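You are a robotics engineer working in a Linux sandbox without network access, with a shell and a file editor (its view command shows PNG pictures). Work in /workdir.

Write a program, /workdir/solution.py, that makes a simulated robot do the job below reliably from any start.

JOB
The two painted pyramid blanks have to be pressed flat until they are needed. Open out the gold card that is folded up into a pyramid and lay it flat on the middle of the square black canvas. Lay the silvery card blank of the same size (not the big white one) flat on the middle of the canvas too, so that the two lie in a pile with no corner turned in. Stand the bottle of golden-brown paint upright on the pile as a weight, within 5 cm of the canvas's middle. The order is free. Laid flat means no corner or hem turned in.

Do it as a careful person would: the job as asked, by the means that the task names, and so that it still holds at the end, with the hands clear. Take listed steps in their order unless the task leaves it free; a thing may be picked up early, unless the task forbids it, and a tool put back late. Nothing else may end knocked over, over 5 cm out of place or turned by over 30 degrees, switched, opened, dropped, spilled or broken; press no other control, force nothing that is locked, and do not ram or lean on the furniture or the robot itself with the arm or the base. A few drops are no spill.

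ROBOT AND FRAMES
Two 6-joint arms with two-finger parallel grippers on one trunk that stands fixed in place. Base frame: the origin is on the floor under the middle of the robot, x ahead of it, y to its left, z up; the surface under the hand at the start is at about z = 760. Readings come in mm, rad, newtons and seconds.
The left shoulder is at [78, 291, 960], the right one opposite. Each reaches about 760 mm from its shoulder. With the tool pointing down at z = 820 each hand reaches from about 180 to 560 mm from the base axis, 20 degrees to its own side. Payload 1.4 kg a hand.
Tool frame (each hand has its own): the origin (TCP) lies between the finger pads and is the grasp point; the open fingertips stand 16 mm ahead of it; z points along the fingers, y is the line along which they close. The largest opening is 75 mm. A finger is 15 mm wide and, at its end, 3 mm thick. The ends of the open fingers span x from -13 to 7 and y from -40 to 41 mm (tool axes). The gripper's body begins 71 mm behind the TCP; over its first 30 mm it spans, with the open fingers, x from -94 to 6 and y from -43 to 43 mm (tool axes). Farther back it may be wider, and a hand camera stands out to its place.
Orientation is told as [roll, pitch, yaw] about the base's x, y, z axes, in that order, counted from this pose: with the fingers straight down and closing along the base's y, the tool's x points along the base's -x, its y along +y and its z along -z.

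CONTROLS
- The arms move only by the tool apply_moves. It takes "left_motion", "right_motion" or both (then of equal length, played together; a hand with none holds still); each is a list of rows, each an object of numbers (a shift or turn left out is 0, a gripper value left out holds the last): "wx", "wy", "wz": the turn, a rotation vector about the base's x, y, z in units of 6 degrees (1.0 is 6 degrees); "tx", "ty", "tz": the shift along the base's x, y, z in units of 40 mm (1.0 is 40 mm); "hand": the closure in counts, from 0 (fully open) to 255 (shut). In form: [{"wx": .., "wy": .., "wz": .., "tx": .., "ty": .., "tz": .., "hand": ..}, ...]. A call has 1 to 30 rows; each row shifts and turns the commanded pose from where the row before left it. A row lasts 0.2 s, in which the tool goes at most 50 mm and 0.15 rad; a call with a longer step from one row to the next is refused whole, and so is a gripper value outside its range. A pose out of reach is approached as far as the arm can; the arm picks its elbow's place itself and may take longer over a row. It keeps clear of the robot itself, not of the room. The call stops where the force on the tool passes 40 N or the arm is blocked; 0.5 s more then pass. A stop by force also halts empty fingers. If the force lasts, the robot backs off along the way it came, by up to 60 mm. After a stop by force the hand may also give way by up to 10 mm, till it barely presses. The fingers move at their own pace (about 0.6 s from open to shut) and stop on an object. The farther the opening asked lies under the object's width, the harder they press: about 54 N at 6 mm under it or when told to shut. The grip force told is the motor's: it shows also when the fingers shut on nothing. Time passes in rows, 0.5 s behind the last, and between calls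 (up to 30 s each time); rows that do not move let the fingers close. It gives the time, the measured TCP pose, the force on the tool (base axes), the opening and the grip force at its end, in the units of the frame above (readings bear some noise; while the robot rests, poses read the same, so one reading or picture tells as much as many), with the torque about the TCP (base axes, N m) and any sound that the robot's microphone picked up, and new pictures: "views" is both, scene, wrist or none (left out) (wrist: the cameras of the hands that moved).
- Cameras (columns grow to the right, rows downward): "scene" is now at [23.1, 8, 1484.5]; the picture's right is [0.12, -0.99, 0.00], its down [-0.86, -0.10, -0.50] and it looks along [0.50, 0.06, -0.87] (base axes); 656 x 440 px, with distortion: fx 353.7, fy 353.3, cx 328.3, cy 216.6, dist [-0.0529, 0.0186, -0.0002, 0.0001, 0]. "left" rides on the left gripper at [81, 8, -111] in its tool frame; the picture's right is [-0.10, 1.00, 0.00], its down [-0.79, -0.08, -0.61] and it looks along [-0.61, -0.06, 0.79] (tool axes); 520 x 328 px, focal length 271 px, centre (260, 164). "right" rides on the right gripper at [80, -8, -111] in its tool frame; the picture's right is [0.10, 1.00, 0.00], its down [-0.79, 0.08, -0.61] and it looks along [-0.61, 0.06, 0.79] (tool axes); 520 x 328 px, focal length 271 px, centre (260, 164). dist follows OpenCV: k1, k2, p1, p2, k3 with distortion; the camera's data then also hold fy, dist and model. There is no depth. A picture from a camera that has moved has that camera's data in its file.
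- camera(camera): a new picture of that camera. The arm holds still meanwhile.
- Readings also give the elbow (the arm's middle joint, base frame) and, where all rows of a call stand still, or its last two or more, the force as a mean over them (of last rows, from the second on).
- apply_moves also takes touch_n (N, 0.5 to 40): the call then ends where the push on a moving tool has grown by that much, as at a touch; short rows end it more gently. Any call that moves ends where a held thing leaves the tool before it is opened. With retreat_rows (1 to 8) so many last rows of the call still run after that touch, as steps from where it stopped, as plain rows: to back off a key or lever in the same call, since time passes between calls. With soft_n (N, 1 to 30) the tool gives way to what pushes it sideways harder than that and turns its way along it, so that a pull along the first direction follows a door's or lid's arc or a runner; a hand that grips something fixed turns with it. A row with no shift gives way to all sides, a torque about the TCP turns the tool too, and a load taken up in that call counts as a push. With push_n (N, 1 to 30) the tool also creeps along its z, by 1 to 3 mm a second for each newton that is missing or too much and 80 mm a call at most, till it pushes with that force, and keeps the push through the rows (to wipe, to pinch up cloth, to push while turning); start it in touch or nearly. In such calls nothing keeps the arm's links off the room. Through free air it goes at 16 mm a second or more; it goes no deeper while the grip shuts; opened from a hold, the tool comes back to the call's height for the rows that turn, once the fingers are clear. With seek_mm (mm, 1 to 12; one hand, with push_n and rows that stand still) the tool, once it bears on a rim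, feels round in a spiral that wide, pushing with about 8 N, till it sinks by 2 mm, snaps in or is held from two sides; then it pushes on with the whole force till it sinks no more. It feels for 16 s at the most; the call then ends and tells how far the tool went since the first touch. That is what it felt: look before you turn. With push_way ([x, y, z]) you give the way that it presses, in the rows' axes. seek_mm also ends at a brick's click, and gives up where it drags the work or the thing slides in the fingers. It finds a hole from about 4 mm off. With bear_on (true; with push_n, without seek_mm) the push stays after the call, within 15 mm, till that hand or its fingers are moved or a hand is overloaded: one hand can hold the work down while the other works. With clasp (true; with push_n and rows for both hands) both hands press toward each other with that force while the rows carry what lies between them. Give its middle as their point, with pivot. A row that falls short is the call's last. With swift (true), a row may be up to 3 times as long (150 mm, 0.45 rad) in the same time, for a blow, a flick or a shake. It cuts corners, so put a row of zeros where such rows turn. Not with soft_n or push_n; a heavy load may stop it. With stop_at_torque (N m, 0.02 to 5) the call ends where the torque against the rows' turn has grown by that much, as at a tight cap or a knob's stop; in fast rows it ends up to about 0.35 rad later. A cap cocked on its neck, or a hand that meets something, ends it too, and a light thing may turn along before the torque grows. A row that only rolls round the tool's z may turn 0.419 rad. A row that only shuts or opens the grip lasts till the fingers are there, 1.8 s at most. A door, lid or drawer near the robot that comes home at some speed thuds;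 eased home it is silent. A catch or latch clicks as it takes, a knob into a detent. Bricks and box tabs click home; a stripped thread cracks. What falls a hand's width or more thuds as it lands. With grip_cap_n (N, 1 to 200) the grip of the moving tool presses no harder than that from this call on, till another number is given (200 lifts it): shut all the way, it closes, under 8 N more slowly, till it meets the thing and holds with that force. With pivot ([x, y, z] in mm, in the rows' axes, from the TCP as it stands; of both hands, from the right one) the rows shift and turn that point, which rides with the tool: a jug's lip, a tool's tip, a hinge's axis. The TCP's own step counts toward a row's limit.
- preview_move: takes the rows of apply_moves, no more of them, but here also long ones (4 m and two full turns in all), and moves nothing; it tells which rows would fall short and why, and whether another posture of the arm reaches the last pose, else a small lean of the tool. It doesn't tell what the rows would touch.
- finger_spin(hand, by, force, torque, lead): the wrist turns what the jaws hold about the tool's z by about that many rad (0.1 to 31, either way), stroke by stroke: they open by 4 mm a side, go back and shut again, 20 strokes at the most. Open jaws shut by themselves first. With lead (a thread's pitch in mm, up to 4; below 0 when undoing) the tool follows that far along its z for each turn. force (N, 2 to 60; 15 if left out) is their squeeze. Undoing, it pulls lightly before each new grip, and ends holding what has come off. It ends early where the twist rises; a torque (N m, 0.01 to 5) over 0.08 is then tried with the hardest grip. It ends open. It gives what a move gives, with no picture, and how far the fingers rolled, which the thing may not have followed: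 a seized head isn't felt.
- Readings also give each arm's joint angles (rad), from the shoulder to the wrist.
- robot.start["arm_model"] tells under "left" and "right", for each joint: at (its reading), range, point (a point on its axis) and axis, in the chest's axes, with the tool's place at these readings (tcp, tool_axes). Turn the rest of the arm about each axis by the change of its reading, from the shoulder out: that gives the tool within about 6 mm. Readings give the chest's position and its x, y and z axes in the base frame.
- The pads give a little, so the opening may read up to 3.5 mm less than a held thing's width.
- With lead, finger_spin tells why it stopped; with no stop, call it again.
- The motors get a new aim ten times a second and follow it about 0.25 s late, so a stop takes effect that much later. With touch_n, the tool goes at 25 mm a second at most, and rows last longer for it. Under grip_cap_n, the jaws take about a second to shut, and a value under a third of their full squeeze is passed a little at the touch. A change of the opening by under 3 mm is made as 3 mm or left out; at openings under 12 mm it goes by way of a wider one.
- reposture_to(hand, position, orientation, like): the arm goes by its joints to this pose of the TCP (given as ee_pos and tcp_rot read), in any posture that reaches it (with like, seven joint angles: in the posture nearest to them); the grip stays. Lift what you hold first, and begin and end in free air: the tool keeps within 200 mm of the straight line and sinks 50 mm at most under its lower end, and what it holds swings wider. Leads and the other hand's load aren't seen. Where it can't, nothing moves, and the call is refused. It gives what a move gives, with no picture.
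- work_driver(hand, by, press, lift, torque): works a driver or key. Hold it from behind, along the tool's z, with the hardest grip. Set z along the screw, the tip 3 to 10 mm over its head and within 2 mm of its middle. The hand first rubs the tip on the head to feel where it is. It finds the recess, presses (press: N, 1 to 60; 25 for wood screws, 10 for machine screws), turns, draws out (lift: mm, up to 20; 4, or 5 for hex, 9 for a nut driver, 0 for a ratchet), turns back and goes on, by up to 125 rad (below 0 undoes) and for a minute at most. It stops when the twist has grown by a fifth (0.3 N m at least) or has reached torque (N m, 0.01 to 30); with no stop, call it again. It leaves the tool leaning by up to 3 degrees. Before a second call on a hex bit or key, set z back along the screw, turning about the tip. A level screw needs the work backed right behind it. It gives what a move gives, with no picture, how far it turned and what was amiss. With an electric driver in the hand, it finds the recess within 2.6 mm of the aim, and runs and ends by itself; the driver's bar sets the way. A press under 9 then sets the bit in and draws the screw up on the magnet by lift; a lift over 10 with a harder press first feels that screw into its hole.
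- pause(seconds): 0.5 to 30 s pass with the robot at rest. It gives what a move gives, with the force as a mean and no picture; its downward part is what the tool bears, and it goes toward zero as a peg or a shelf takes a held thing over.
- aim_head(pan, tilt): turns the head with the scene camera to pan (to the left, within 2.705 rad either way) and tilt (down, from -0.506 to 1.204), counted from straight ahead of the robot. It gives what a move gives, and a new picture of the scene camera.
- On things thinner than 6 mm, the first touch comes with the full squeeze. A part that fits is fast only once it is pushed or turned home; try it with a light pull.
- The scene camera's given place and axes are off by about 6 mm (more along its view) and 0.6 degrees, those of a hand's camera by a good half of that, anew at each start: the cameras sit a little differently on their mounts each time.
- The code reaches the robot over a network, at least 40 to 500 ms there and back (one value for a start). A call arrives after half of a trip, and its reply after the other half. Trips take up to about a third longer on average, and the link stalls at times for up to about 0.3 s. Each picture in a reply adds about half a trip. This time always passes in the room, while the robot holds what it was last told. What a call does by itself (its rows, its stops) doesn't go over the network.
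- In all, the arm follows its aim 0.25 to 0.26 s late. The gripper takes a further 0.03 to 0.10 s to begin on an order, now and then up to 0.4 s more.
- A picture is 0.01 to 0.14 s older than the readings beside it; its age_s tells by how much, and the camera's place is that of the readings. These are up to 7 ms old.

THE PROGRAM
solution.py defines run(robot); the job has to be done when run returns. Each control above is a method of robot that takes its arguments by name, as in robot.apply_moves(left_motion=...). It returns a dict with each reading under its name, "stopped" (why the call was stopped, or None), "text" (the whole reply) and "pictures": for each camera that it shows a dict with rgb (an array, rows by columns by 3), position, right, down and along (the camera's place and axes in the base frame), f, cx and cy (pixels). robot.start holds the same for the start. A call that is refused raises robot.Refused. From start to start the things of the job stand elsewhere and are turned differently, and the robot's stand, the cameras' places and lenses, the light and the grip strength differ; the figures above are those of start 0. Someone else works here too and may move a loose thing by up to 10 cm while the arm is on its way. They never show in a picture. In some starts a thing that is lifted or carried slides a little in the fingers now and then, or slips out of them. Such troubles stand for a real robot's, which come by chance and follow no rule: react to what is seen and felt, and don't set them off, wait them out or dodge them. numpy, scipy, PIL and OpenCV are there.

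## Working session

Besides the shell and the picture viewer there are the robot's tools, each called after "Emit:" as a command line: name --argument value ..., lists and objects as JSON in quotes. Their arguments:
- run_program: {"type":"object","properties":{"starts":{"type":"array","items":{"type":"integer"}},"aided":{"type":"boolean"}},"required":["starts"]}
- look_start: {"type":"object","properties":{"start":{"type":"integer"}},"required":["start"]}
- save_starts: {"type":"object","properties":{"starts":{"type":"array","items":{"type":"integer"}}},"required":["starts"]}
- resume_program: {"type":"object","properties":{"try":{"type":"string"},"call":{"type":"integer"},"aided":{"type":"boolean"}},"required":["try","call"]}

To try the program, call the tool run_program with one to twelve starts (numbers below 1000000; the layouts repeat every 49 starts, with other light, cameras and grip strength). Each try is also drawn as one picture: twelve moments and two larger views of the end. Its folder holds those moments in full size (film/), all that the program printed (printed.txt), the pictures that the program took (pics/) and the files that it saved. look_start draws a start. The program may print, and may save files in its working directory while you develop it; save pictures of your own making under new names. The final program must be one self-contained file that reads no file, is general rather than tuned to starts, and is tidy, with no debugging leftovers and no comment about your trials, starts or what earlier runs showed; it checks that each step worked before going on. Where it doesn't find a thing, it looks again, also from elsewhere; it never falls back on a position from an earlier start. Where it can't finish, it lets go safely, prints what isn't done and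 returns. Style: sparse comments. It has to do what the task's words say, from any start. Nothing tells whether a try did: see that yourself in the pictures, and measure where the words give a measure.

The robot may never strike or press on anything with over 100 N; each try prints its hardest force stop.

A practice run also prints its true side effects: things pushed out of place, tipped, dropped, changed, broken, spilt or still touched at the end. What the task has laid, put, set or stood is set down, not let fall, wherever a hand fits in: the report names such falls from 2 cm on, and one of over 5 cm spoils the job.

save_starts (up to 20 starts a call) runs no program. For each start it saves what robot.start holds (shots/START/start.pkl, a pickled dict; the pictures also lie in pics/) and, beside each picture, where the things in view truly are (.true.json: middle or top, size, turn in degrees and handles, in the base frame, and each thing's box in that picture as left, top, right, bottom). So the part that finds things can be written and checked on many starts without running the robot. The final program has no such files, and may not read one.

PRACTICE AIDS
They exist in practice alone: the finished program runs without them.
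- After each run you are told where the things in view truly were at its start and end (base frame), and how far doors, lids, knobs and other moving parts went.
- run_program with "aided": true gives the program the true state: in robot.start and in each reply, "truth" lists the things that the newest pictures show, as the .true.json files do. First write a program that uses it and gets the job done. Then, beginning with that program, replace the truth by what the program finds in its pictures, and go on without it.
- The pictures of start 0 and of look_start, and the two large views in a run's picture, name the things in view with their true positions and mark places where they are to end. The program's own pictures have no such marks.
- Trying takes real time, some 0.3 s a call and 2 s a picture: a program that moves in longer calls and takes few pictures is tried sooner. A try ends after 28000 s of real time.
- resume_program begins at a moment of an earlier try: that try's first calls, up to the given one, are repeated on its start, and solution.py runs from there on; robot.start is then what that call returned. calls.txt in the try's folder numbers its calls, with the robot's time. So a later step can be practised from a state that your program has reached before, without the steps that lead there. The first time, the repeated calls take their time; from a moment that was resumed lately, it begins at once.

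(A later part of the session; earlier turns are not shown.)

```bash
cd /workdir && ls && wc -l src/*.py
```

```text
__pycache__
build.py
dev.py
exp1.py
lib0.py
pics
runs
shots
solution.py
src
src_v1
src_v2
start0
tools
view
  202 src/a_motion.py
   98 src/b_view.py
  274 src/c_find.py
  144 src/d_plan.py
  441 src/e_job.py
   56 src/z_dev.py
 1215 total
```

```bash
cd /workdir && cat src/a_motion.py src/b_view.py
```

```text
from functools import cached_property

import cv2
import numpy as np
from scipy.optimize import least_squares  #dev
from scipy.spatial.transform import Rotation

UP = np.array([0.0, 0.0, 1.0])
TOOL_DOWN = np.diag([-1.0, 1.0, -1.0])
JOINTS = [0, 1, 3, 4, 5, 6]
FRICTION_LAG = np.array([4, 15, 8, 6, 6, 5]) / 1000
SHUT = 255


class Trouble(Exception):
    """A step cannot be done."""


def rot(vector):
    return Rotation.from_rotvec(vector).as_matrix()


def rotvec(matrix):
    return Rotation.from_matrix(matrix).as_rotvec()


def rot_z(degrees):
    return rot(np.multiply.outer(np.radians(degrees), UP))


def heading(degrees):
    return rot_z(degrees)[:, 0]


def azimuth(vector):
    return np.degrees(np.arctan2(vector[1], vector[0]))


def wrap(degrees, period=360.0):
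    return (degrees + period / 2) % period - period / 2


def at_height(point, z):
    return np.array([point[0], point[1], z], float)


def flat_distance(a, b):
    return float(np.hypot(a[0] - b[0], a[1] - b[1]))


def capped(vector, length):
    return vector * length / max(np.linalg.norm(vector), length)


def tool(az, tilt, roll=0.0):
    """Fingers leaning by tilt towards az; roll +90 puts the camera on their left."""
    return rot_z(az) @ rot([0, -np.radians(tilt), 0]) @ TOOL_DOWN @ rot_z(roll)


def counts(opening):
    return int(round(SHUT * (1 - opening / 75)))


class Arm:
    """One arm's kinematics, and the pose that it was last told."""

    def __init__(self, start, side):
        model = start["arm_model"][side]
        origin, axes = np.array(start["chest position"]), np.array(start["chest axes"])
        self.side = side
        self.zero = np.array(model["at"])[JOINTS]
        self.limits = np.array(model["range"])[JOINTS]
        self.points = np.array(model["point"])[JOINTS] @ axes + origin
        self.axes = np.array(model["axis"])[JOINTS] @ axes
        self.axes /= np.linalg.norm(self.axes, axis=1)[:, None]
        self.tcp = np.array(model["tcp"]) @ axes + origin
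        self.frame = Rotation.from_matrix((np.array(model["tool_axes"]) @ axes).T).as_matrix()
        self.sync(start)

    def chain(self, q):
        turns = rot(self.axes * (np.asarray(q) - self.zero)[:, None])
        R, shift, points, axes = np.eye(3), np.zeros(3), [], []
        for point, axis, turn in zip(self.points, self.axes, turns):
            points.append(R @ point + shift)
            axes.append(R @ axis)
            shift = shift + R @ (point - turn @ point)
            R = R @ turn
        return R @ self.tcp + shift, R @ self.frame, np.array(points), np.array(axes)

    def pose(self, q=None):
        return self.chain(self.q if q is None else q)[:2]

    def track(self, p, R, q, margin=0.04):
        """Joint angles for the pose, found from q on, and what they miss it by."""
        for _ in range(40):
            now, frame, points, axes = self.chain(q)
            error = np.r_[p - now, 200 * rotvec(R @ frame.T)]
            if np.linalg.norm(error) < 0.1:
                break
            jac = np.r_[np.cross(axes, now - points).T, 200 * axes.T]
            step = np.linalg.solve(jac.T @ jac + 50 * np.eye(6), jac.T @ error)
            step *= min(1, 0.5 / max(abs(step).max(), 1e-9))
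            before, q = q, np.clip(q + step, self.limits[:, 0] + margin, self.limits[:, 1] - margin)
            if abs(q - before).max() < 1e-4:
                break
        return q, np.linalg.norm(error)

    def solve(self, p, R):
        """Joint angles for the pose, or None."""
        swing = -np.radians(self.bearing(p - 150 * R[:, 2]))
        for roll in (0.0, 1.5, -1.5):
            q, miss = self.track(p, R, np.array([swing, 0.6, 1.5, 0.5, 1.57, roll]))
            if miss < 1:
                return q
        return None

    def bearing(self, point):
        return azimuth(point - self.points[0])

    def measured(self, reply):
        angles = Rotation.from_euler("xyz", reply[self.side + "_tcp_rot"])
        return np.array(reply[self.side + "_ee_pos"]), angles.as_matrix() @ TOOL_DOWN

    def sync(self, reply):
        self.told = self.measured(reply)
        self.q = self.track(*self.told, np.array(reply[self.side + "_joint angles"])[JOINTS], 0)[0]
        self.lead = np.zeros(6)

    def line(self, p, R=None, step=30.0, q=None):
        """Joint angles along a straight move, or None where it leaves the reach."""
        q = self.q if q is None else q
        p0, R0 = self.pose(q)
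        turn = np.zeros(3) if R is None else rotvec(R @ R0.T)
        count = int(max(np.linalg.norm(p - p0) / step, np.linalg.norm(turn) / min(0.1, step / 200))) + 1
        path = []
        for share in np.arange(1, count + 1) / count:
            q, miss = self.track(p0 + share * (p - p0), rot(share * turn) @ R0, q)
            if miss > 2:
                return None
            path.append(q)
        return path

    def swing(self, goal, q=None):
        """Joint angles along a move by the joints."""
        q = self.q if q is None else q
        fine = [q + s * (goal - q) for s in np.linspace(0, 1, 13)]
        poses = [self.pose(each) for each in fine]
        rows = max(max(np.linalg.norm(b[0] - a[0]) / 36, np.linalg.norm(rotvec(b[1] @ a[1].T)) / 0.11)
                   for a, b in zip(poses, poses[1:]))
        count = int(12 * rows) + 1
        return [q + (i + 1) / count * (goal - q) for i in range(count)]

    def row(self, q):
        """The next row, leading each joint by the lag that its friction causes."""
        self.lead = np.clip(self.lead + 4 * (q - self.q), -FRICTION_LAG, FRICTION_LAG)
        self.q = q
        p, R = self.pose(q + self.lead)
        shift, turn = capped(p - self.told[0], 49), capped(rotvec(R @ self.told[1].T), 0.147)
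        self.told = self.told[0] + shift, rot(turn) @ self.told[1]
        values = np.r_[shift / 40, np.degrees(turn) / 6]
        return dict(zip(("tx", "ty", "tz", "wx", "wy", "wz"), map(float, values)))


class Body:
    """Plays joint paths on the robot and keeps its latest reply."""

    def __init__(self, robot):
        self.robot, self.reply = robot, robot.start
        self.left, self.right = Arm(robot.start, "left"), Arm(robot.start, "right")

    def play(self, paths, hand=None, rest=0, views=None, **options):
        """True if the paths were played to their ends."""
        if any(path is None for path in paths.values()):
            raise Trouble("a pose is out of reach")
        length = max(map(len, paths.values())) + rest
        for first in range(0, length, 30):
            call = dict(options)
            for arm, path in paths.items():
                rows = [arm.row(path[min(i, len(path) - 1)]) for i in range(first, min(first + 30, length))]
                if hand is not None:
                    rows[0]["hand"] = hand
                call[arm.side + "_motion"] = rows
            if views and first + 30 >= length:
                call["views"] = views
            self.reply = self.robot.apply_moves(**call)
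            if self.reply["stopped"] or "out of reach" in self.reply["text"]:
                self.left.sync(self.reply)
                self.right.sync(self.reply)
                return False
        return True

    def slide(self, arm, p, R=None, step=30.0, **options):
        return self.play({arm: arm.line(p, R, step)}, **options)

    def shift(self, arm, by, step=30.0, **options):
        return self.slide(arm, arm.pose()[0] + by, None, step, **options)

    def grip(self, arm, hand, rest=3, **options):
        return self.play({arm: [arm.q]}, hand, rest, **options)

    def opening(self, arm):
        return self.reply[arm.side + "_opening"]
from a_motion import *


class View:
    """A picture with its camera."""

    def __init__(self, picture, shift=(0, 0, 0)):
        self.rgb = picture["rgb"].astype(np.float32)
        self.origin = np.array(picture["position"], float) + shift
        self.axes = np.array([picture["right"], picture["down"], picture["along"]], float)
        self.focal = np.array([picture["f"], picture.get("fy", picture["f"])])
        self.centre = np.array([picture["cx"], picture["cy"]]) - 0.5
        self.k1, self.k2 = picture.get("dist", (0, 0))[:2]

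    def bulge(self, xy):
        r2 = np.minimum((xy ** 2).sum(-1, keepdims=True), 2)
        return 1 + r2 * (self.k1 + r2 * self.k2)

    def project(self, points):
        local = (points - self.origin) @ self.axes.T
        xy = local[..., :2] / np.maximum(local[..., 2:], 1)
        return xy * self.bulge(xy) * self.focal + self.centre

    def ray(self, pixels):
        seen = xy = (np.asarray(pixels, float) - self.centre) / self.focal
        for _ in range(5):
            xy = seen / self.bulge(xy)
        return xy @ self.axes[:2] + self.axes[2]

    def hit(self, pixels, z):
        ray = self.ray(pixels)
        return self.origin + ray * (z - self.origin[2]) / ray[..., 2:]

    def mask(self, *shapes, margin=1):
        """1 where the convex faces of the shapes show, else 0."""
        mask = np.zeros(self.rgb.shape[:2], np.float32)
        for faces in shapes:
            for face in np.int32(self.project(faces).round()).reshape(-1, faces.shape[-2], 2):
                cv2.fillConvexPoly(mask, face, 1)
        return cv2.dilate(mask, np.ones((2 * margin + 1,) * 2))

    def channel(self, weights, blur=0.7):
        return cv2.GaussianBlur(self.rgb @ np.float32(weights), (0, 0), blur)


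RED, GREEN, BLUE = np.eye(3)


def sample(image, pixels):
    flat = np.float32(pixels).reshape(-1, 2)
    padded = np.resize(flat, (-(-len(flat) // 1024), 1024, 2))
    values = cv2.remap(image, padded, None, cv2.INTER_LINEAR, borderMode=cv2.BORDER_REPLICATE)
    return values.reshape(-1, *image.shape[2:])[:len(flat)].reshape(pixels.shape[:-1] + image.shape[2:])


def grid(*axes):
    return np.stack(np.meshgrid(*axes, indexing="ij"), -1).reshape(-1, len(axes))


def find_corner(view, corner, diagonal):
    """Pixel of a light card's square corner near where it is expected, or None."""
    light = view.channel(GREEN)
    pixel = view.project(corner)
    edges = [view.project(corner + 50 * heading(diagonal + turn)) - pixel for turn in (45, -45)]
    angles = [np.arctan2(e[1], e[0]) for e in edges]
    inward = np.sign(np.sin(angles[1] - angles[0]))
    steps = np.linspace(4, 44, 11)[:, None]
    for reach, pitch, gap, fan in ((75, 2.5, 2.5, 13), (3, 0.5, 1.2, 41)):
        spots = pixel + grid(*[np.arange(-reach, reach + pitch, pitch)] * 2)
        scores = []
        for angle, side in zip(angles, (inward, -inward)):
            turned = angle + np.linspace(-0.3, 0.3, fan)
            along = np.stack([np.cos(turned), np.sin(turned)], -1)[:, None]
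            across = side * gap * along[..., ::-1] * [-1, 1]
            points = spots[:, None, None] + steps * along
            step = sample(light, points + across) - sample(light, points - across)
            scores.append(np.tanh(step / 70).mean(-1).max(-1))
        best = np.argmax(scores[0] + scores[1])
        pixel = spots[best]
    return pixel if min(scores[0][best], scores[1][best]) > 0.2 else None


def find_fingertip(view, tip, knuckle):
    """Pixel of the dark fingertip near where it is expected, or None."""
    red = view.channel(RED)
    (u, v), root = np.round(view.project(tip)).astype(int), np.round(view.project(knuckle)).astype(int)
    left, top = u - 40, v - 22
    window = red[top:root[1] + 10, left:u + 30]
    dark, ground = np.percentile(window[-20:], 15), np.percentile(window[:10], 20)
    if ground < dark + 50:
        return None
    _, labels = cv2.connectedComponents(np.uint8(window < 0.6 * dark + 0.4 * ground))
    finger = np.bincount(labels[-20:].ravel(), minlength=2)[1:].argmax() + 1
    rows, columns = np.nonzero(labels == finger)
    if len(rows) < 100:
        return None
    pixel = np.array([left + columns[rows <= rows.min() + 3].mean(), top + rows.min()])
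    return pixel if np.linalg.norm(pixel - (u, v)) < 20 else None
```

```bash
cd /workdir && cat src/c_find.py src/d_plan.py
```

```text
from b_view import *

TABLE_Z = 760.0
CANVAS_Z = 776.0
CANVAS_HALF = 135.0
CARD_HALF = 108.0
CREASE = CARD_HALF * np.sqrt(2)
PYRAMID_HEIGHT, OPEN_HEIGHT, FLAT_HEIGHT = 88.0, 62.0, 20.0
BOTTLE_RADIUS = 32.0
CAP = ((18.5, 80, 18.5, 99),)
BOTTLE = ((BOTTLE_RADIUS, 0, BOTTLE_RADIUS, 55), (BOTTLE_RADIUS, 55, 23, 74)) + CAP
STAND_FRONT, STAND_TOP = 170.0, 870.0
STAND = grid((0, STAND_FRONT), (-390, 390), [STAND_TOP])[[0, 1, 3, 2]]
TABLE_AREA = grid(np.arange(200, 900, 6.0), np.arange(-520, 520, 6.0))
MATCH = []  #dev


def spokes(poses, degrees, radius, z):
    """Points round each pose's (x, y) at the given angles."""
    turn = np.radians(degrees)
    x, y = poses[:, :1] + radius * np.cos(turn), poses[:, 1:2] + radius * np.sin(turn)
    return np.stack(np.broadcast_arrays(x, y, z), -1)


def blank_shape(poses, base):
    """A blank's three faces; a pose is x, y, the way to its notch and the height of its apex."""
    height = np.clip(poses[:, 3:], 0, PYRAMID_HEIGHT)
    radius = np.sqrt(CREASE ** 2 - height ** 2)
    spread = 2 * np.degrees(np.arcsin(CARD_HALF / radius))
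    corners = spokes(poses, poses[:, 2:3] + 180 + spread * [-1.5, -0.5, 0.5, 1.5], radius, base)
    apex = np.c_[poses[:, :2], base + height][:, None].repeat(3, 1)
    return np.stack([apex, corners[:, :3], corners[:, 1:]], 2)


def on_blank(pose, points):
    """How far inside a blank's outline the points lie; negative outside."""
    faces = blank_shape(pose[None], 0.0)[0, ..., :2]
    outline = np.float32(np.r_[faces[0, :2], faces[:, 2]])
    return np.array([cv2.pointPolygonTest(outline, (x, y), True) for x, y in points[:, :2].tolist()])


def canvas_shape(poses):
    rim = poses[:, 2:3] + [45, 135, 225, 315]
    return np.stack([spokes(poses, rim, CANVAS_HALF * np.sqrt(2), z) for z in (TABLE_Z, CANVAS_Z)], 1)


def bottle_shape(poses, eye, parts=BOTTLE):
    """Round parts (radius and height of foot and top) as seen from the eye; a pose is the middle of the bottle's foot."""
    away = np.degrees(np.arctan2(poses[:, 1:2] - eye[1], poses[:, :1] - eye[0]))
    rim = away + np.r_[np.linspace(-100, 100, 8), np.linspace(100, 260, 6)]
    halves = [np.repeat([part[2:], part[:2]], (8, 6), 0).T for part in parts]
    return np.stack([spokes(poses, rim, radius, poses[:, 2:] + z) for radius, z in halves], 1)


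def sides(faces):
    """Sides of convex pixel polygons, with their outward normals and lengths."""
    along = np.roll(faces, -1, 2) - faces
    length = np.linalg.norm(along, axis=-1, keepdims=True) + 1e-6
    normal = along[..., ::-1] * np.float32([1, -1]) / length
    return along, normal * np.sign((normal * faces * length).sum((2, 3), keepdims=True)), length


def covered(pixels, faces):
    normal = sides(faces)[1]
    depth = normal.reshape(len(faces), -1, 2) @ pixels.swapaxes(1, 2) - (normal * faces).sum(-1).reshape(len(faces), -1, 1)
    return (depth.reshape(*faces.shape[:3], -1) < 0).all(2).any(1)


def outline_match(view, image, faces, gap, hidden=None):
    """How clearly some layer of the image is lighter inside the shapes' outlines than outside, from -1 to 1."""
    faces = np.float32(view.project(faces))
    along, normal, length = (part[:, :, :, None] for part in sides(faces))
    count = max(2, int((16 if gap > 2 else 32) / faces.shape[2]))
    points = faces[:, :, :, None] + along * np.float32(np.arange(count) + 0.5)[:, None] / count
    inner, outer = ((points + way * gap * normal).reshape(len(faces), -1, 2) for way in (-1, 1))
    weight = length.repeat(count, 3).reshape(len(faces), -1) * ~covered(outer, faces)
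    whole = weight.sum(1)
    weight = weight * (abs(outer / view.centre - 1).max(-1) < 0.98)
    if hidden is not None:
        weight = weight * (1 - np.maximum(sample(hidden, outer), sample(hidden, inner)))
    step = np.tanh(np.atleast_3d(sample(image, inner) - sample(image, outer)).max(-1))
    return ((step * weight).sum(1) + 0.3 * (whole - weight.sum(1))) / whole


def best_fit(match, poses, jitter, least=-np.inf, gaps=(6, 5, 4, 3, 2.5, 2, 1.5, 1.5)):
    """Refines the most promising poses; gives the best, or None if it matches too little."""
    random = np.random.default_rng(0)
    for i, gap in enumerate(gaps):
        scores = np.concatenate([match(part, gap) for part in np.array_split(poses, len(poses) // 1000 + 1)])
        order = np.argsort(-scores)
        kept = poses[order[:max(10, 200 >> i)]]
        trials = kept.repeat(1000 // len(kept), 0)
        poses = np.r_[kept, trials + random.normal(size=trials.shape) * jitter * 0.68 ** i]
    MATCH.append(scores.max())  #dev
    return kept[0] if scores.max() > least else None


def scatter(view, likely, z, near, reach, count, *ranges):
    """Random poses whose middles show where the picture is likely, within reach of near if that is given."""
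    spots = TABLE_AREA if near is None else near[:2] + grid(*[np.linspace(-reach, reach, 31)] * 2)
    good = sample(np.float32(likely), view.project(np.c_[spots, np.full(len(spots), z)])) > 0.5
    spots = spots[good] if good.any() else spots
    random = np.random.default_rng(1)
    return np.column_stack([spots[random.integers(len(spots), size=count)]]
                           + [random.uniform(low, high, count) for low, high in ranges])


def find_canvas(view, last=None):
    """The canvas's x, y and turn, or None."""
    red, green = view.channel(RED), view.channel(GREEN)
    black = -np.clip(np.maximum((red - 80) / 30, (red - green - 15) / 20), 0, 2.5)
    hidden = np.maximum(view.mask(STAND), (green > 110) & (green > 0.8 * red))

    def match(poses, gap):
        moved = 0 if last is None else np.linalg.norm(poses[:, :2] - last[:2], axis=1)
        return outline_match(view, black, canvas_shape(poses), gap, hidden) - np.minimum(moved / 1500, 0.05)

    poses = scatter(view, cv2.dilate(black, np.ones((91, 91))) > -0.5, CANVAS_Z, None, 0, 30000, (0, 90))
    return best_fit(match, np.r_[poses, around(last, (8, 8, 3))], (6, 6, 3), 0.42)


def around(pose, spread, count=3000):
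    """Random poses near one that is known, if any is."""
    return np.empty((0, len(spread))) if pose is None else np.random.default_rng(5).normal(pose, spread, (count, len(spread)))


def find_gold(view, base, hidden, last=None):
    """The gold blank's pose, or None."""
    gold = np.minimum(view.channel(GREEN - BLUE, 1.0), np.maximum(view.channel(GREEN - 0.6 * RED, 1.0), 0)) / 18
    image = gold + np.clip((view.channel(GREEN) - 110) / 120, 0, 0.4)

    def match(poses, gap):
        closed_again = last is not None and last[3] < OPEN_HEIGHT and poses[:, 3] > OPEN_HEIGHT
        return outline_match(view, image, blank_shape(poses, base), gap, hidden) - 0.15 * closed_again

    poses = scatter(view, cv2.dilate(gold, np.ones((9, 9))) > 0.5, base + 40, None, 0, 30000, (0, 360), (0, 100))
    pose = best_fit(match, np.r_[poses, around(last, (20, 20, 8, 25))], (6, 6, 4, 6), 0.4)
    return pose if pose is None else np.r_[pose[:3], np.clip(pose[3], 0, PYRAMID_HEIGHT)]


def seam_darkness(view, pose, az, base):
    """How much darker than both its sides the pyramid's ridge towards az is."""
    shares = np.linspace(0.5, 0.9, 12)[:, None, None]
    ridge = at_height(pose, base + pose[3]) + shares * (125 * heading(az) - pose[3] * UP)
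    light = sample(view.channel(GREEN), view.project(ridge + np.linspace(-21, 21, 15)[:, None] * heading(az + 90)))
    return np.median(np.minimum(light[:, :4].max(1), light[:, -4:].max(1)) - light[:, 4:-4].min(1))


def find_silver(view, base, hidden, gold, last=None):
    """The silver blank's pose, or None; where its notch is covered, it is taken to point as it last did."""
    light, hidden = view.channel(GREEN) / 50, np.maximum(hidden, view.mask(blank_shape(gold[None], base)))

    def match(poses, gap):
        turned = 0 if last is None else abs(wrap(poses[:, 2] - last[2]))
        return outline_match(view, light, blank_shape(poses, base), gap, hidden) - np.clip(turned - 30, 0, 40) / 700

    poses = scatter(view, view.channel(GREEN - 0.6 * RED) > 0, base, gold, 170, 35000, (0, 360), (0, 0))
    return best_fit(match, np.r_[poses, around(last, (15, 15, 6, 0))], (6, 6, 3, 0), 0.45)


def bottleness(view):
    """The bottle is darker than the cards and dishes, and less red than the table."""
    return np.dstack([view.channel(-RED), view.channel(GREEN - RED)]) / 50


def find_bottle(view, base, near=None):
    """The middle of the foot of the upright bottle with a black cap and golden-brown paint, or None."""
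    image, colours = bottleness(view), cv2.GaussianBlur(view.rgb, (0, 0), 1.2)

    def match(poses, gap):
        cap, paint = (sample(colours, view.project(poses + z * UP)) for z in (92, 48))
        flaws = np.clip(cap[:, 0] / 60 - 1, 0, 1) + np.clip(4 * paint[:, 2] / (paint[:, 1] + 5) - 2.8, 0, 1)
        return outline_match(view, image, bottle_shape(poses, view.origin), gap) - flaws / 2

    poses = scatter(view, view.channel(RED) < 80, base + 92, near, 40, 15000, (base, base))
    return best_fit(match, poses, (4, 4, 0), 0.6, (4, 3, 2.5, 2, 1.5, 1.5))


def seen_shift(view, faces, pivot, fingers):
    """How far a point of the cards shows from where it is expected in a hand's picture, or None."""
    image, hidden = view.channel(GREEN) / 50, view.mask(fingers)

    def match(moves, gap):
        turned = (faces - pivot).reshape(-1, 3) @ rot(np.radians(moves[:, 3:])).swapaxes(1, 2)
        moved = (turned + pivot + moves[:, None, :3]).reshape(-1, *faces.shape)
        return outline_match(view, image, moved, gap, hidden) - 0.05 * ((moves / spread) ** 2).mean(1)

    spread = np.array([20, 20, 10, 3, 3, 4])
    move = best_fit(match, around(0, spread, 15000), (6, 6, 5, 2, 2, 2), 0.4, (14, 11, 8, 6, 5, 4, 3, 2.5, 2))
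    return None if move is None else move[:3]


def find_bottle_close(view, foot, parts, spread):
    """The middle of the bottle's foot, judged by these parts of it in a hand's picture, or None."""
    image = -np.log(view.channel(RED) + 15) / 0.7 if parts is CAP else bottleness(view)
    poses = around(foot, [spread] * 3, 10000)
    return best_fit(lambda p, gap: outline_match(view, image, bottle_shape(p, view.origin, parts), gap),
                    poses, (4, 4, 4), 0.42, (10, 7, 5, 3, 2, 1.5, 1.2, 1.2))


class Scene:
    """What a picture of the head's camera shows; a thing that is not found is None."""

    def __init__(self, picture, last=None):
        self.view = view = View(picture)
        self.canvas, self.bottle = find_canvas(view, last and last.canvas), find_bottle(view, TABLE_Z)
        self.gold = self.silver = None
        if self.canvas is None:
            return
        self.middle, self.base = at_height(self.canvas, CANVAS_Z), TABLE_Z + 3
        if self.bottle is not None and self.surface(self.bottle) > TABLE_Z:
            self.bottle = find_bottle(view, CANVAS_Z + 2, self.bottle)
        hidden = view.mask(STAND, *([] if self.bottle is None else bottle_shape(self.bottle[None], view.origin)), margin=2)
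        self.gold = find_gold(view, self.base, hidden, last and last.gold)
        if self.gold is not None and self.surface(self.gold) > TABLE_Z:
            self.base = CANVAS_Z + 3
            self.gold = find_gold(view, self.base, hidden, self.gold)
        if self.gold is not None:
            self.silver = find_silver(view, self.base, hidden, self.gold, last and last.silver)
        if self.silver is not None and self.gold[3] > PYRAMID_HEIGHT - 3:
            self.gold[2] = self.seam(last)

    def seam(self, last):
        """The way to the open ridge of the closed pyramid, whose outline does not tell it."""
        ridges = self.gold[2] + np.array([0, 120, 240])
        if last is None:
            facing = azimuth(self.view.origin[:2] - self.gold[:2])
            return max(ridges, key=lambda az: seam_darkness(self.view, self.gold, az, self.base) - abs(wrap(az - facing)) / 8)
        return min(ridges, key=lambda az: abs(wrap(az - self.silver[2] - last.gold[2] + last.silver[2])))

    def miss(self, blank):
        """The way from a blank's middle, halfway between its apex and its centre of area, to the canvas's."""
        return at_height(self.middle - at_height(blank, 0) + 12 * heading(blank[2]), 0)

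    def pile(self):
        return blank_shape(np.array([self.gold, self.silver]), self.base).reshape(6, 3, 3)

    def missing(self):
        things = {"canvas": self.canvas, "gold card": self.gold, "silver card": self.silver, "bottle": self.bottle}
        return [name for name, pose in things.items() if pose is None]

    def on_canvas(self, points):
        """How far inside the canvas's rim the points lie; negative outside."""
        local = (points[..., :2] - self.canvas[:2]) @ rot_z(self.canvas[2])[:2, :2]
        return CANVAS_HALF - abs(local).max(-1)

    def surface(self, point):
        return CANVAS_Z if self.on_canvas(point) > 0 else TABLE_Z

    def on_silver(self, x, y):
        """A point of the silver blank, with x towards its notch."""
        point = at_height(self.silver, 0) + rot_z(self.silver[2]) @ [x, y, 0]
        return at_height(point, self.surface(point) + 1)

    def on_gold(self, az, radius):
        """A point of the gold blank; az counts from its notch."""
        height = self.gold[3] * max(1 - radius / CARD_HALF, 0)
        return at_height(self.gold, self.base + height) + radius * heading(self.gold[2] + az)

    @cached_property
    def free_map(self):
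        view = self.view
        busy = np.zeros(view.rgb.shape[:2], np.uint8)
        for weights in (GREEN, RED / 2):
            busy |= cv2.morphologyEx(view.channel(weights, 1.0), cv2.MORPH_GRADIENT, np.ones((3, 3))) > 22
        busy = busy * (1 - view.mask(canvas_shape(self.canvas[None]), bottle_shape(self.bottle[None], view.origin),
                                     self.pile(), margin=5))
        spots = grid(np.arange(0, 1100, 5.0), np.arange(-800, 800, 5.0), [TABLE_Z]).reshape(220, 320, 3)
        taken = (sample(busy, view.project(spots)) > 0.5) & (spots[..., 0] > 250)
        return 5 * cv2.distanceTransform(np.uint8(~taken), cv2.DIST_L2, 5)

    def free_space(self, points):
        """Distance over the table to the nearest thing that is no part of the job."""
        return sample(self.free_map, (points[..., 1::-1] + [800, 0]) / 5)
from c_find import *

HAND_BALLS = np.array([[0, 0, 0], [-15, 0, -35], [-44, 0, -86], [-44, 0, -130], [88, 0, -120], [35, 0, -115],
                       [-44, 0, -166]], float)
HAND_RADII = np.array([14, 28, 62, 40, 26, 20, 42, 46], float)
CLUTTER_TOP = TABLE_Z + 100
SCOOP_TILT = 55.0
CARRY_Z = TABLE_Z + 42
BITE = 20.0


def hand_balls(arm, p, R):
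    """Middles of balls that enclose the hand, its camera and the motor that stands out from the wrist."""
    balls = p[..., None, :] + HAND_BALLS @ R.swapaxes(-1, -2)
    wrist = balls[..., -1, :]
    out = np.cross(R[..., 2], np.cross(UP, wrist - arm.points[0]))
    motor = wrist + 75 * out / np.linalg.norm(out, axis=-1, keepdims=True)
    return np.concatenate([balls, motor[..., None, :]], -2)


def beside_or_above(aside, balls, top):
    return (np.hypot(np.maximum(aside, 0), np.maximum(balls[..., 2] - top, 0)) - HAND_RADII).min(-1)


def hand_gaps(scene, balls):
    """A hand's distances from the robot's stand, the bottle and the other things."""
    to_bottle = np.linalg.norm(balls[..., :2] - scene.bottle[:2], axis=-1) - BOTTLE_RADIUS
    return (beside_or_above(balls[..., 0] - STAND_FRONT, balls, STAND_TOP),
            beside_or_above(to_bottle, balls, scene.bottle[2] + 100),
            beside_or_above(scene.free_space(balls), balls, CLUTTER_TOP))


def shortfall(gaps, wanted):
    return np.maximum(wanted - gaps, 0)


def choose_stance(scene, arm, other, points, options, ahead=16.0):
    """The clearest of the options (az, tilt, roll) with which the hand reaches all points; earlier ones are liked."""
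    def cost(index):
        R = tool(*options[index])
        balls = hand_balls(arm, np.array(points) - ahead * R[:, 2], R)
        stand, bottle, clutter = (gaps.min() for gaps in hand_gaps(scene, balls))
        apart = np.linalg.norm(balls[:, :, None] - hand_balls(other, *other.pose()), axis=-1)
        return (5 * shortfall(stand, 25) + shortfall(clutter, 10) / 2 + (2 * shortfall(bottle, 25) if ahead else 0)
                + 2 * shortfall((apart - HAND_RADII - HAND_RADII[:, None]).min(), 20) + 10 * index / len(options))

    for index in sorted(range(len(options)), key=cost):
        R = tool(*options[index])
        q = arm.solve(points[0] - ahead * R[:, 2], R)
        if q is not None and all(arm.line(point - ahead * R[:, 2], q=q) for point in points[1:]):
            return R
    raise Trouble("a place is out of reach")


def to_points(plane, z=0.0):
    return np.stack(np.broadcast_arrays(plane.real, plane.imag, z), -1)


def blank_rim():
    """Points round a blank and their outward normals, from the held corner, with its crease along the real axis."""
    corners = (np.array([-1 - 1j, 1 - 1j, 0, 1 + 1j, -1 + 1j]) + 1 + 1j) * CARD_HALF * np.exp(-0.25j * np.pi)
    edges = list(zip(corners, np.roll(corners, -1)))
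    runs = [np.linspace(a, b, round(abs(b - a) / 21.7), endpoint=False) for a, b in edges]
    rim = np.concatenate(runs)
    normal = -1j * (np.roll(rim, -1) - np.roll(rim, 1))
    return rim, normal / abs(normal)


class Carry:
    """A way to draw the silver blank onto the canvas by a corner, so that no low edge runs against the canvas's side."""

    SHARES = np.linspace(0, 1, 31)
    BLEND = np.maximum(1 - abs(5 * SHARES - np.arange(6)[:, None]), 0)
    RIM, NORMAL = blank_rim()

    def __init__(self, scene, arm, corner, crease, az):
        self.scene, self.arm, self.shoulder = scene, arm, complex(*arm.points[0][:2])
        self.start = complex(*(corner + CREASE * heading(crease))[:2])
        self.crease, self.az = crease, az
        riders = (blank_shape(scene.gold[None], 0.0)[0, :, 1:].reshape(-1, 3) - scene.on_silver(0, 0)) @ rot_z(crease)
        self.outline = np.r_[self.RIM, CREASE + riders[:, 0] + 1j * riders[:, 1]]
        plan = max(map(self.search, range(5)), key=lambda plan: self.merit(plan[None])[0])
        corners, turns = self.course(plan[None])
        self.turns = turns[0]
        self.grips = to_points(corners[0] + BITE * np.exp(1j * np.radians(az + self.turns)), CARRY_Z)
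        self.bottle_gap = self.gaps(corners, turns)[1].min()
        self.merit(plan[None])  #dev

    def search(self, seed):
        """A good plan: the blank's turn at five stages, and its middle's offsets from the straight way at four."""
        random = np.random.default_rng(seed)
        final = random.uniform(30, 135, (1000, 1)) - self.crease
        turns = final * np.linspace(0.2, 1, 5) ** random.uniform(0.5, 4, (1000, 1))
        turns[:, :4] += random.normal(size=(1000, 1)) * [15, 20, 20, 10]
        offsets = (random.normal(size=(1000, 2, 1)) * [35, 50, 50, 35]).reshape(1000, 8)
        plans = np.c_[turns, offsets]
        for _ in range(30):
            kept = plans[np.argsort(-self.merit(plans))[:30]]
            mixes = random.normal(size=(220, 30)) / np.sqrt(30)
            plans = np.r_[kept, kept[random.integers(8, size=220)] + mixes @ (kept - kept.mean(0))
                          + random.normal(size=(220, 13))]
        return kept[0]

    def course(self, plans):
        """The held corner's places and the blank's turns along each plan."""
        turns = plans[:, :5] @ self.BLEND[1:]
        goals = complex(*self.scene.canvas[:2]) + 12 * np.exp(1j * np.radians(self.crease - 45 + turns[:, -1:]))
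        centres = self.start + self.SHARES * (goals - self.start) + (plans[:, 5:9] + 1j * plans[:, 9:]) @ self.BLEND[1:5]
        return centres - CREASE * np.exp(1j * np.radians(self.crease + turns)), turns

    def gaps(self, corners, turns):
        """Distances of the hand, with its coming and going, and of the cards from the other things."""
        picks = np.r_[0, 0:31:3, 30]
        along = np.r_[-25, np.full(11, BITE), BITE - 45]
        az = self.az + turns[:, picks]
        p = to_points(corners[:, picks] + along * np.exp(1j * np.radians(az)), CARRY_Z - 10)
        R = rot_z(az.ravel()).reshape(*az.shape, 3, 3) @ tool(0, SCOOP_TILT, 90)
        stand, bottle, clutter = hand_gaps(self.scene, hand_balls(self.arm, p, R))
        swept = corners[:, ::2, None] + np.exp(1j * np.radians(self.crease + turns[:, ::2, None])) * self.outline
        brushed = abs(swept - complex(*self.scene.bottle[:2])).min((1, 2)) - BOTTLE_RADIUS
        return stand.min(1), np.minimum(bottle.min(1), brushed), clutter.min(1), self.scene.free_space(to_points(swept)).min(2)

    def merit(self, plans):
        corners, turns = self.course(plans)
        ways = np.exp(1j * np.radians(self.crease + turns))[..., None]
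        rim = corners[..., None] + ways * self.RIM
        depth = self.scene.on_canvas(to_points(rim))
        # A low edge rides up the canvas's side only if it meets it aslant, its lifted end first.
        leading = (np.diff(rim, axis=1) * np.conj(ways[:, 1:] * self.NORMAL)).real > 0
        climbing = (depth[:, 1:] > 0) & (depth[:, :-1] <= 0) & leading & (abs(self.RIM) > 70)
        slant = (np.maximum(np.roll(depth, 1, -1), np.roll(depth, -1, -1)) - depth)[:, 1:] / 21.7
        snag = 400 * (climbing * shortfall(slant, 0.5) ** 4).sum((1, 2))
        # The wrist's joints limit how far the fingers can point aside of the arm.
        reach = abs(corners - self.shoulder)
        aside = wrap(self.az + turns - np.degrees(np.angle(corners - self.shoulder)))
        strain = (shortfall(aside, np.interp(reach, (220, 300, 350), (32, 10, -20)))
                  + shortfall(np.interp(reach, (220, 300, 450, 620, 710), (125, 95, 70, 36, 5)), aside)).max(1)
        way = abs(np.diff(rim[..., ::8], axis=1)).mean(2).sum(1) / 20 + abs(np.diff(turns)).sum(1) / 15
        askew = abs(wrap(self.crease + turns[:, -1] - 35 - self.scene.canvas[2], 90)) / 10
        stand, bottle, clutter, beside = self.gaps(corners, turns)
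        crowding = (2 * shortfall(stand, 15) + np.minimum(shortfall(bottle, 35) / 2, 8) + shortfall(clutter, 10) / 10
                    + (shortfall(beside, 30) ** 2).mean(1) / 3)
        self.report = dict(slant=round(100 * np.where(climbing, slant, 1)[0].min()), strain=round(strain[0]), stand=round(stand[0]), clutter=round(clutter[0]), beside=round(beside[0].min()))  #dev
        return -(snag + 3 * strain + way + askew + crowding)
```

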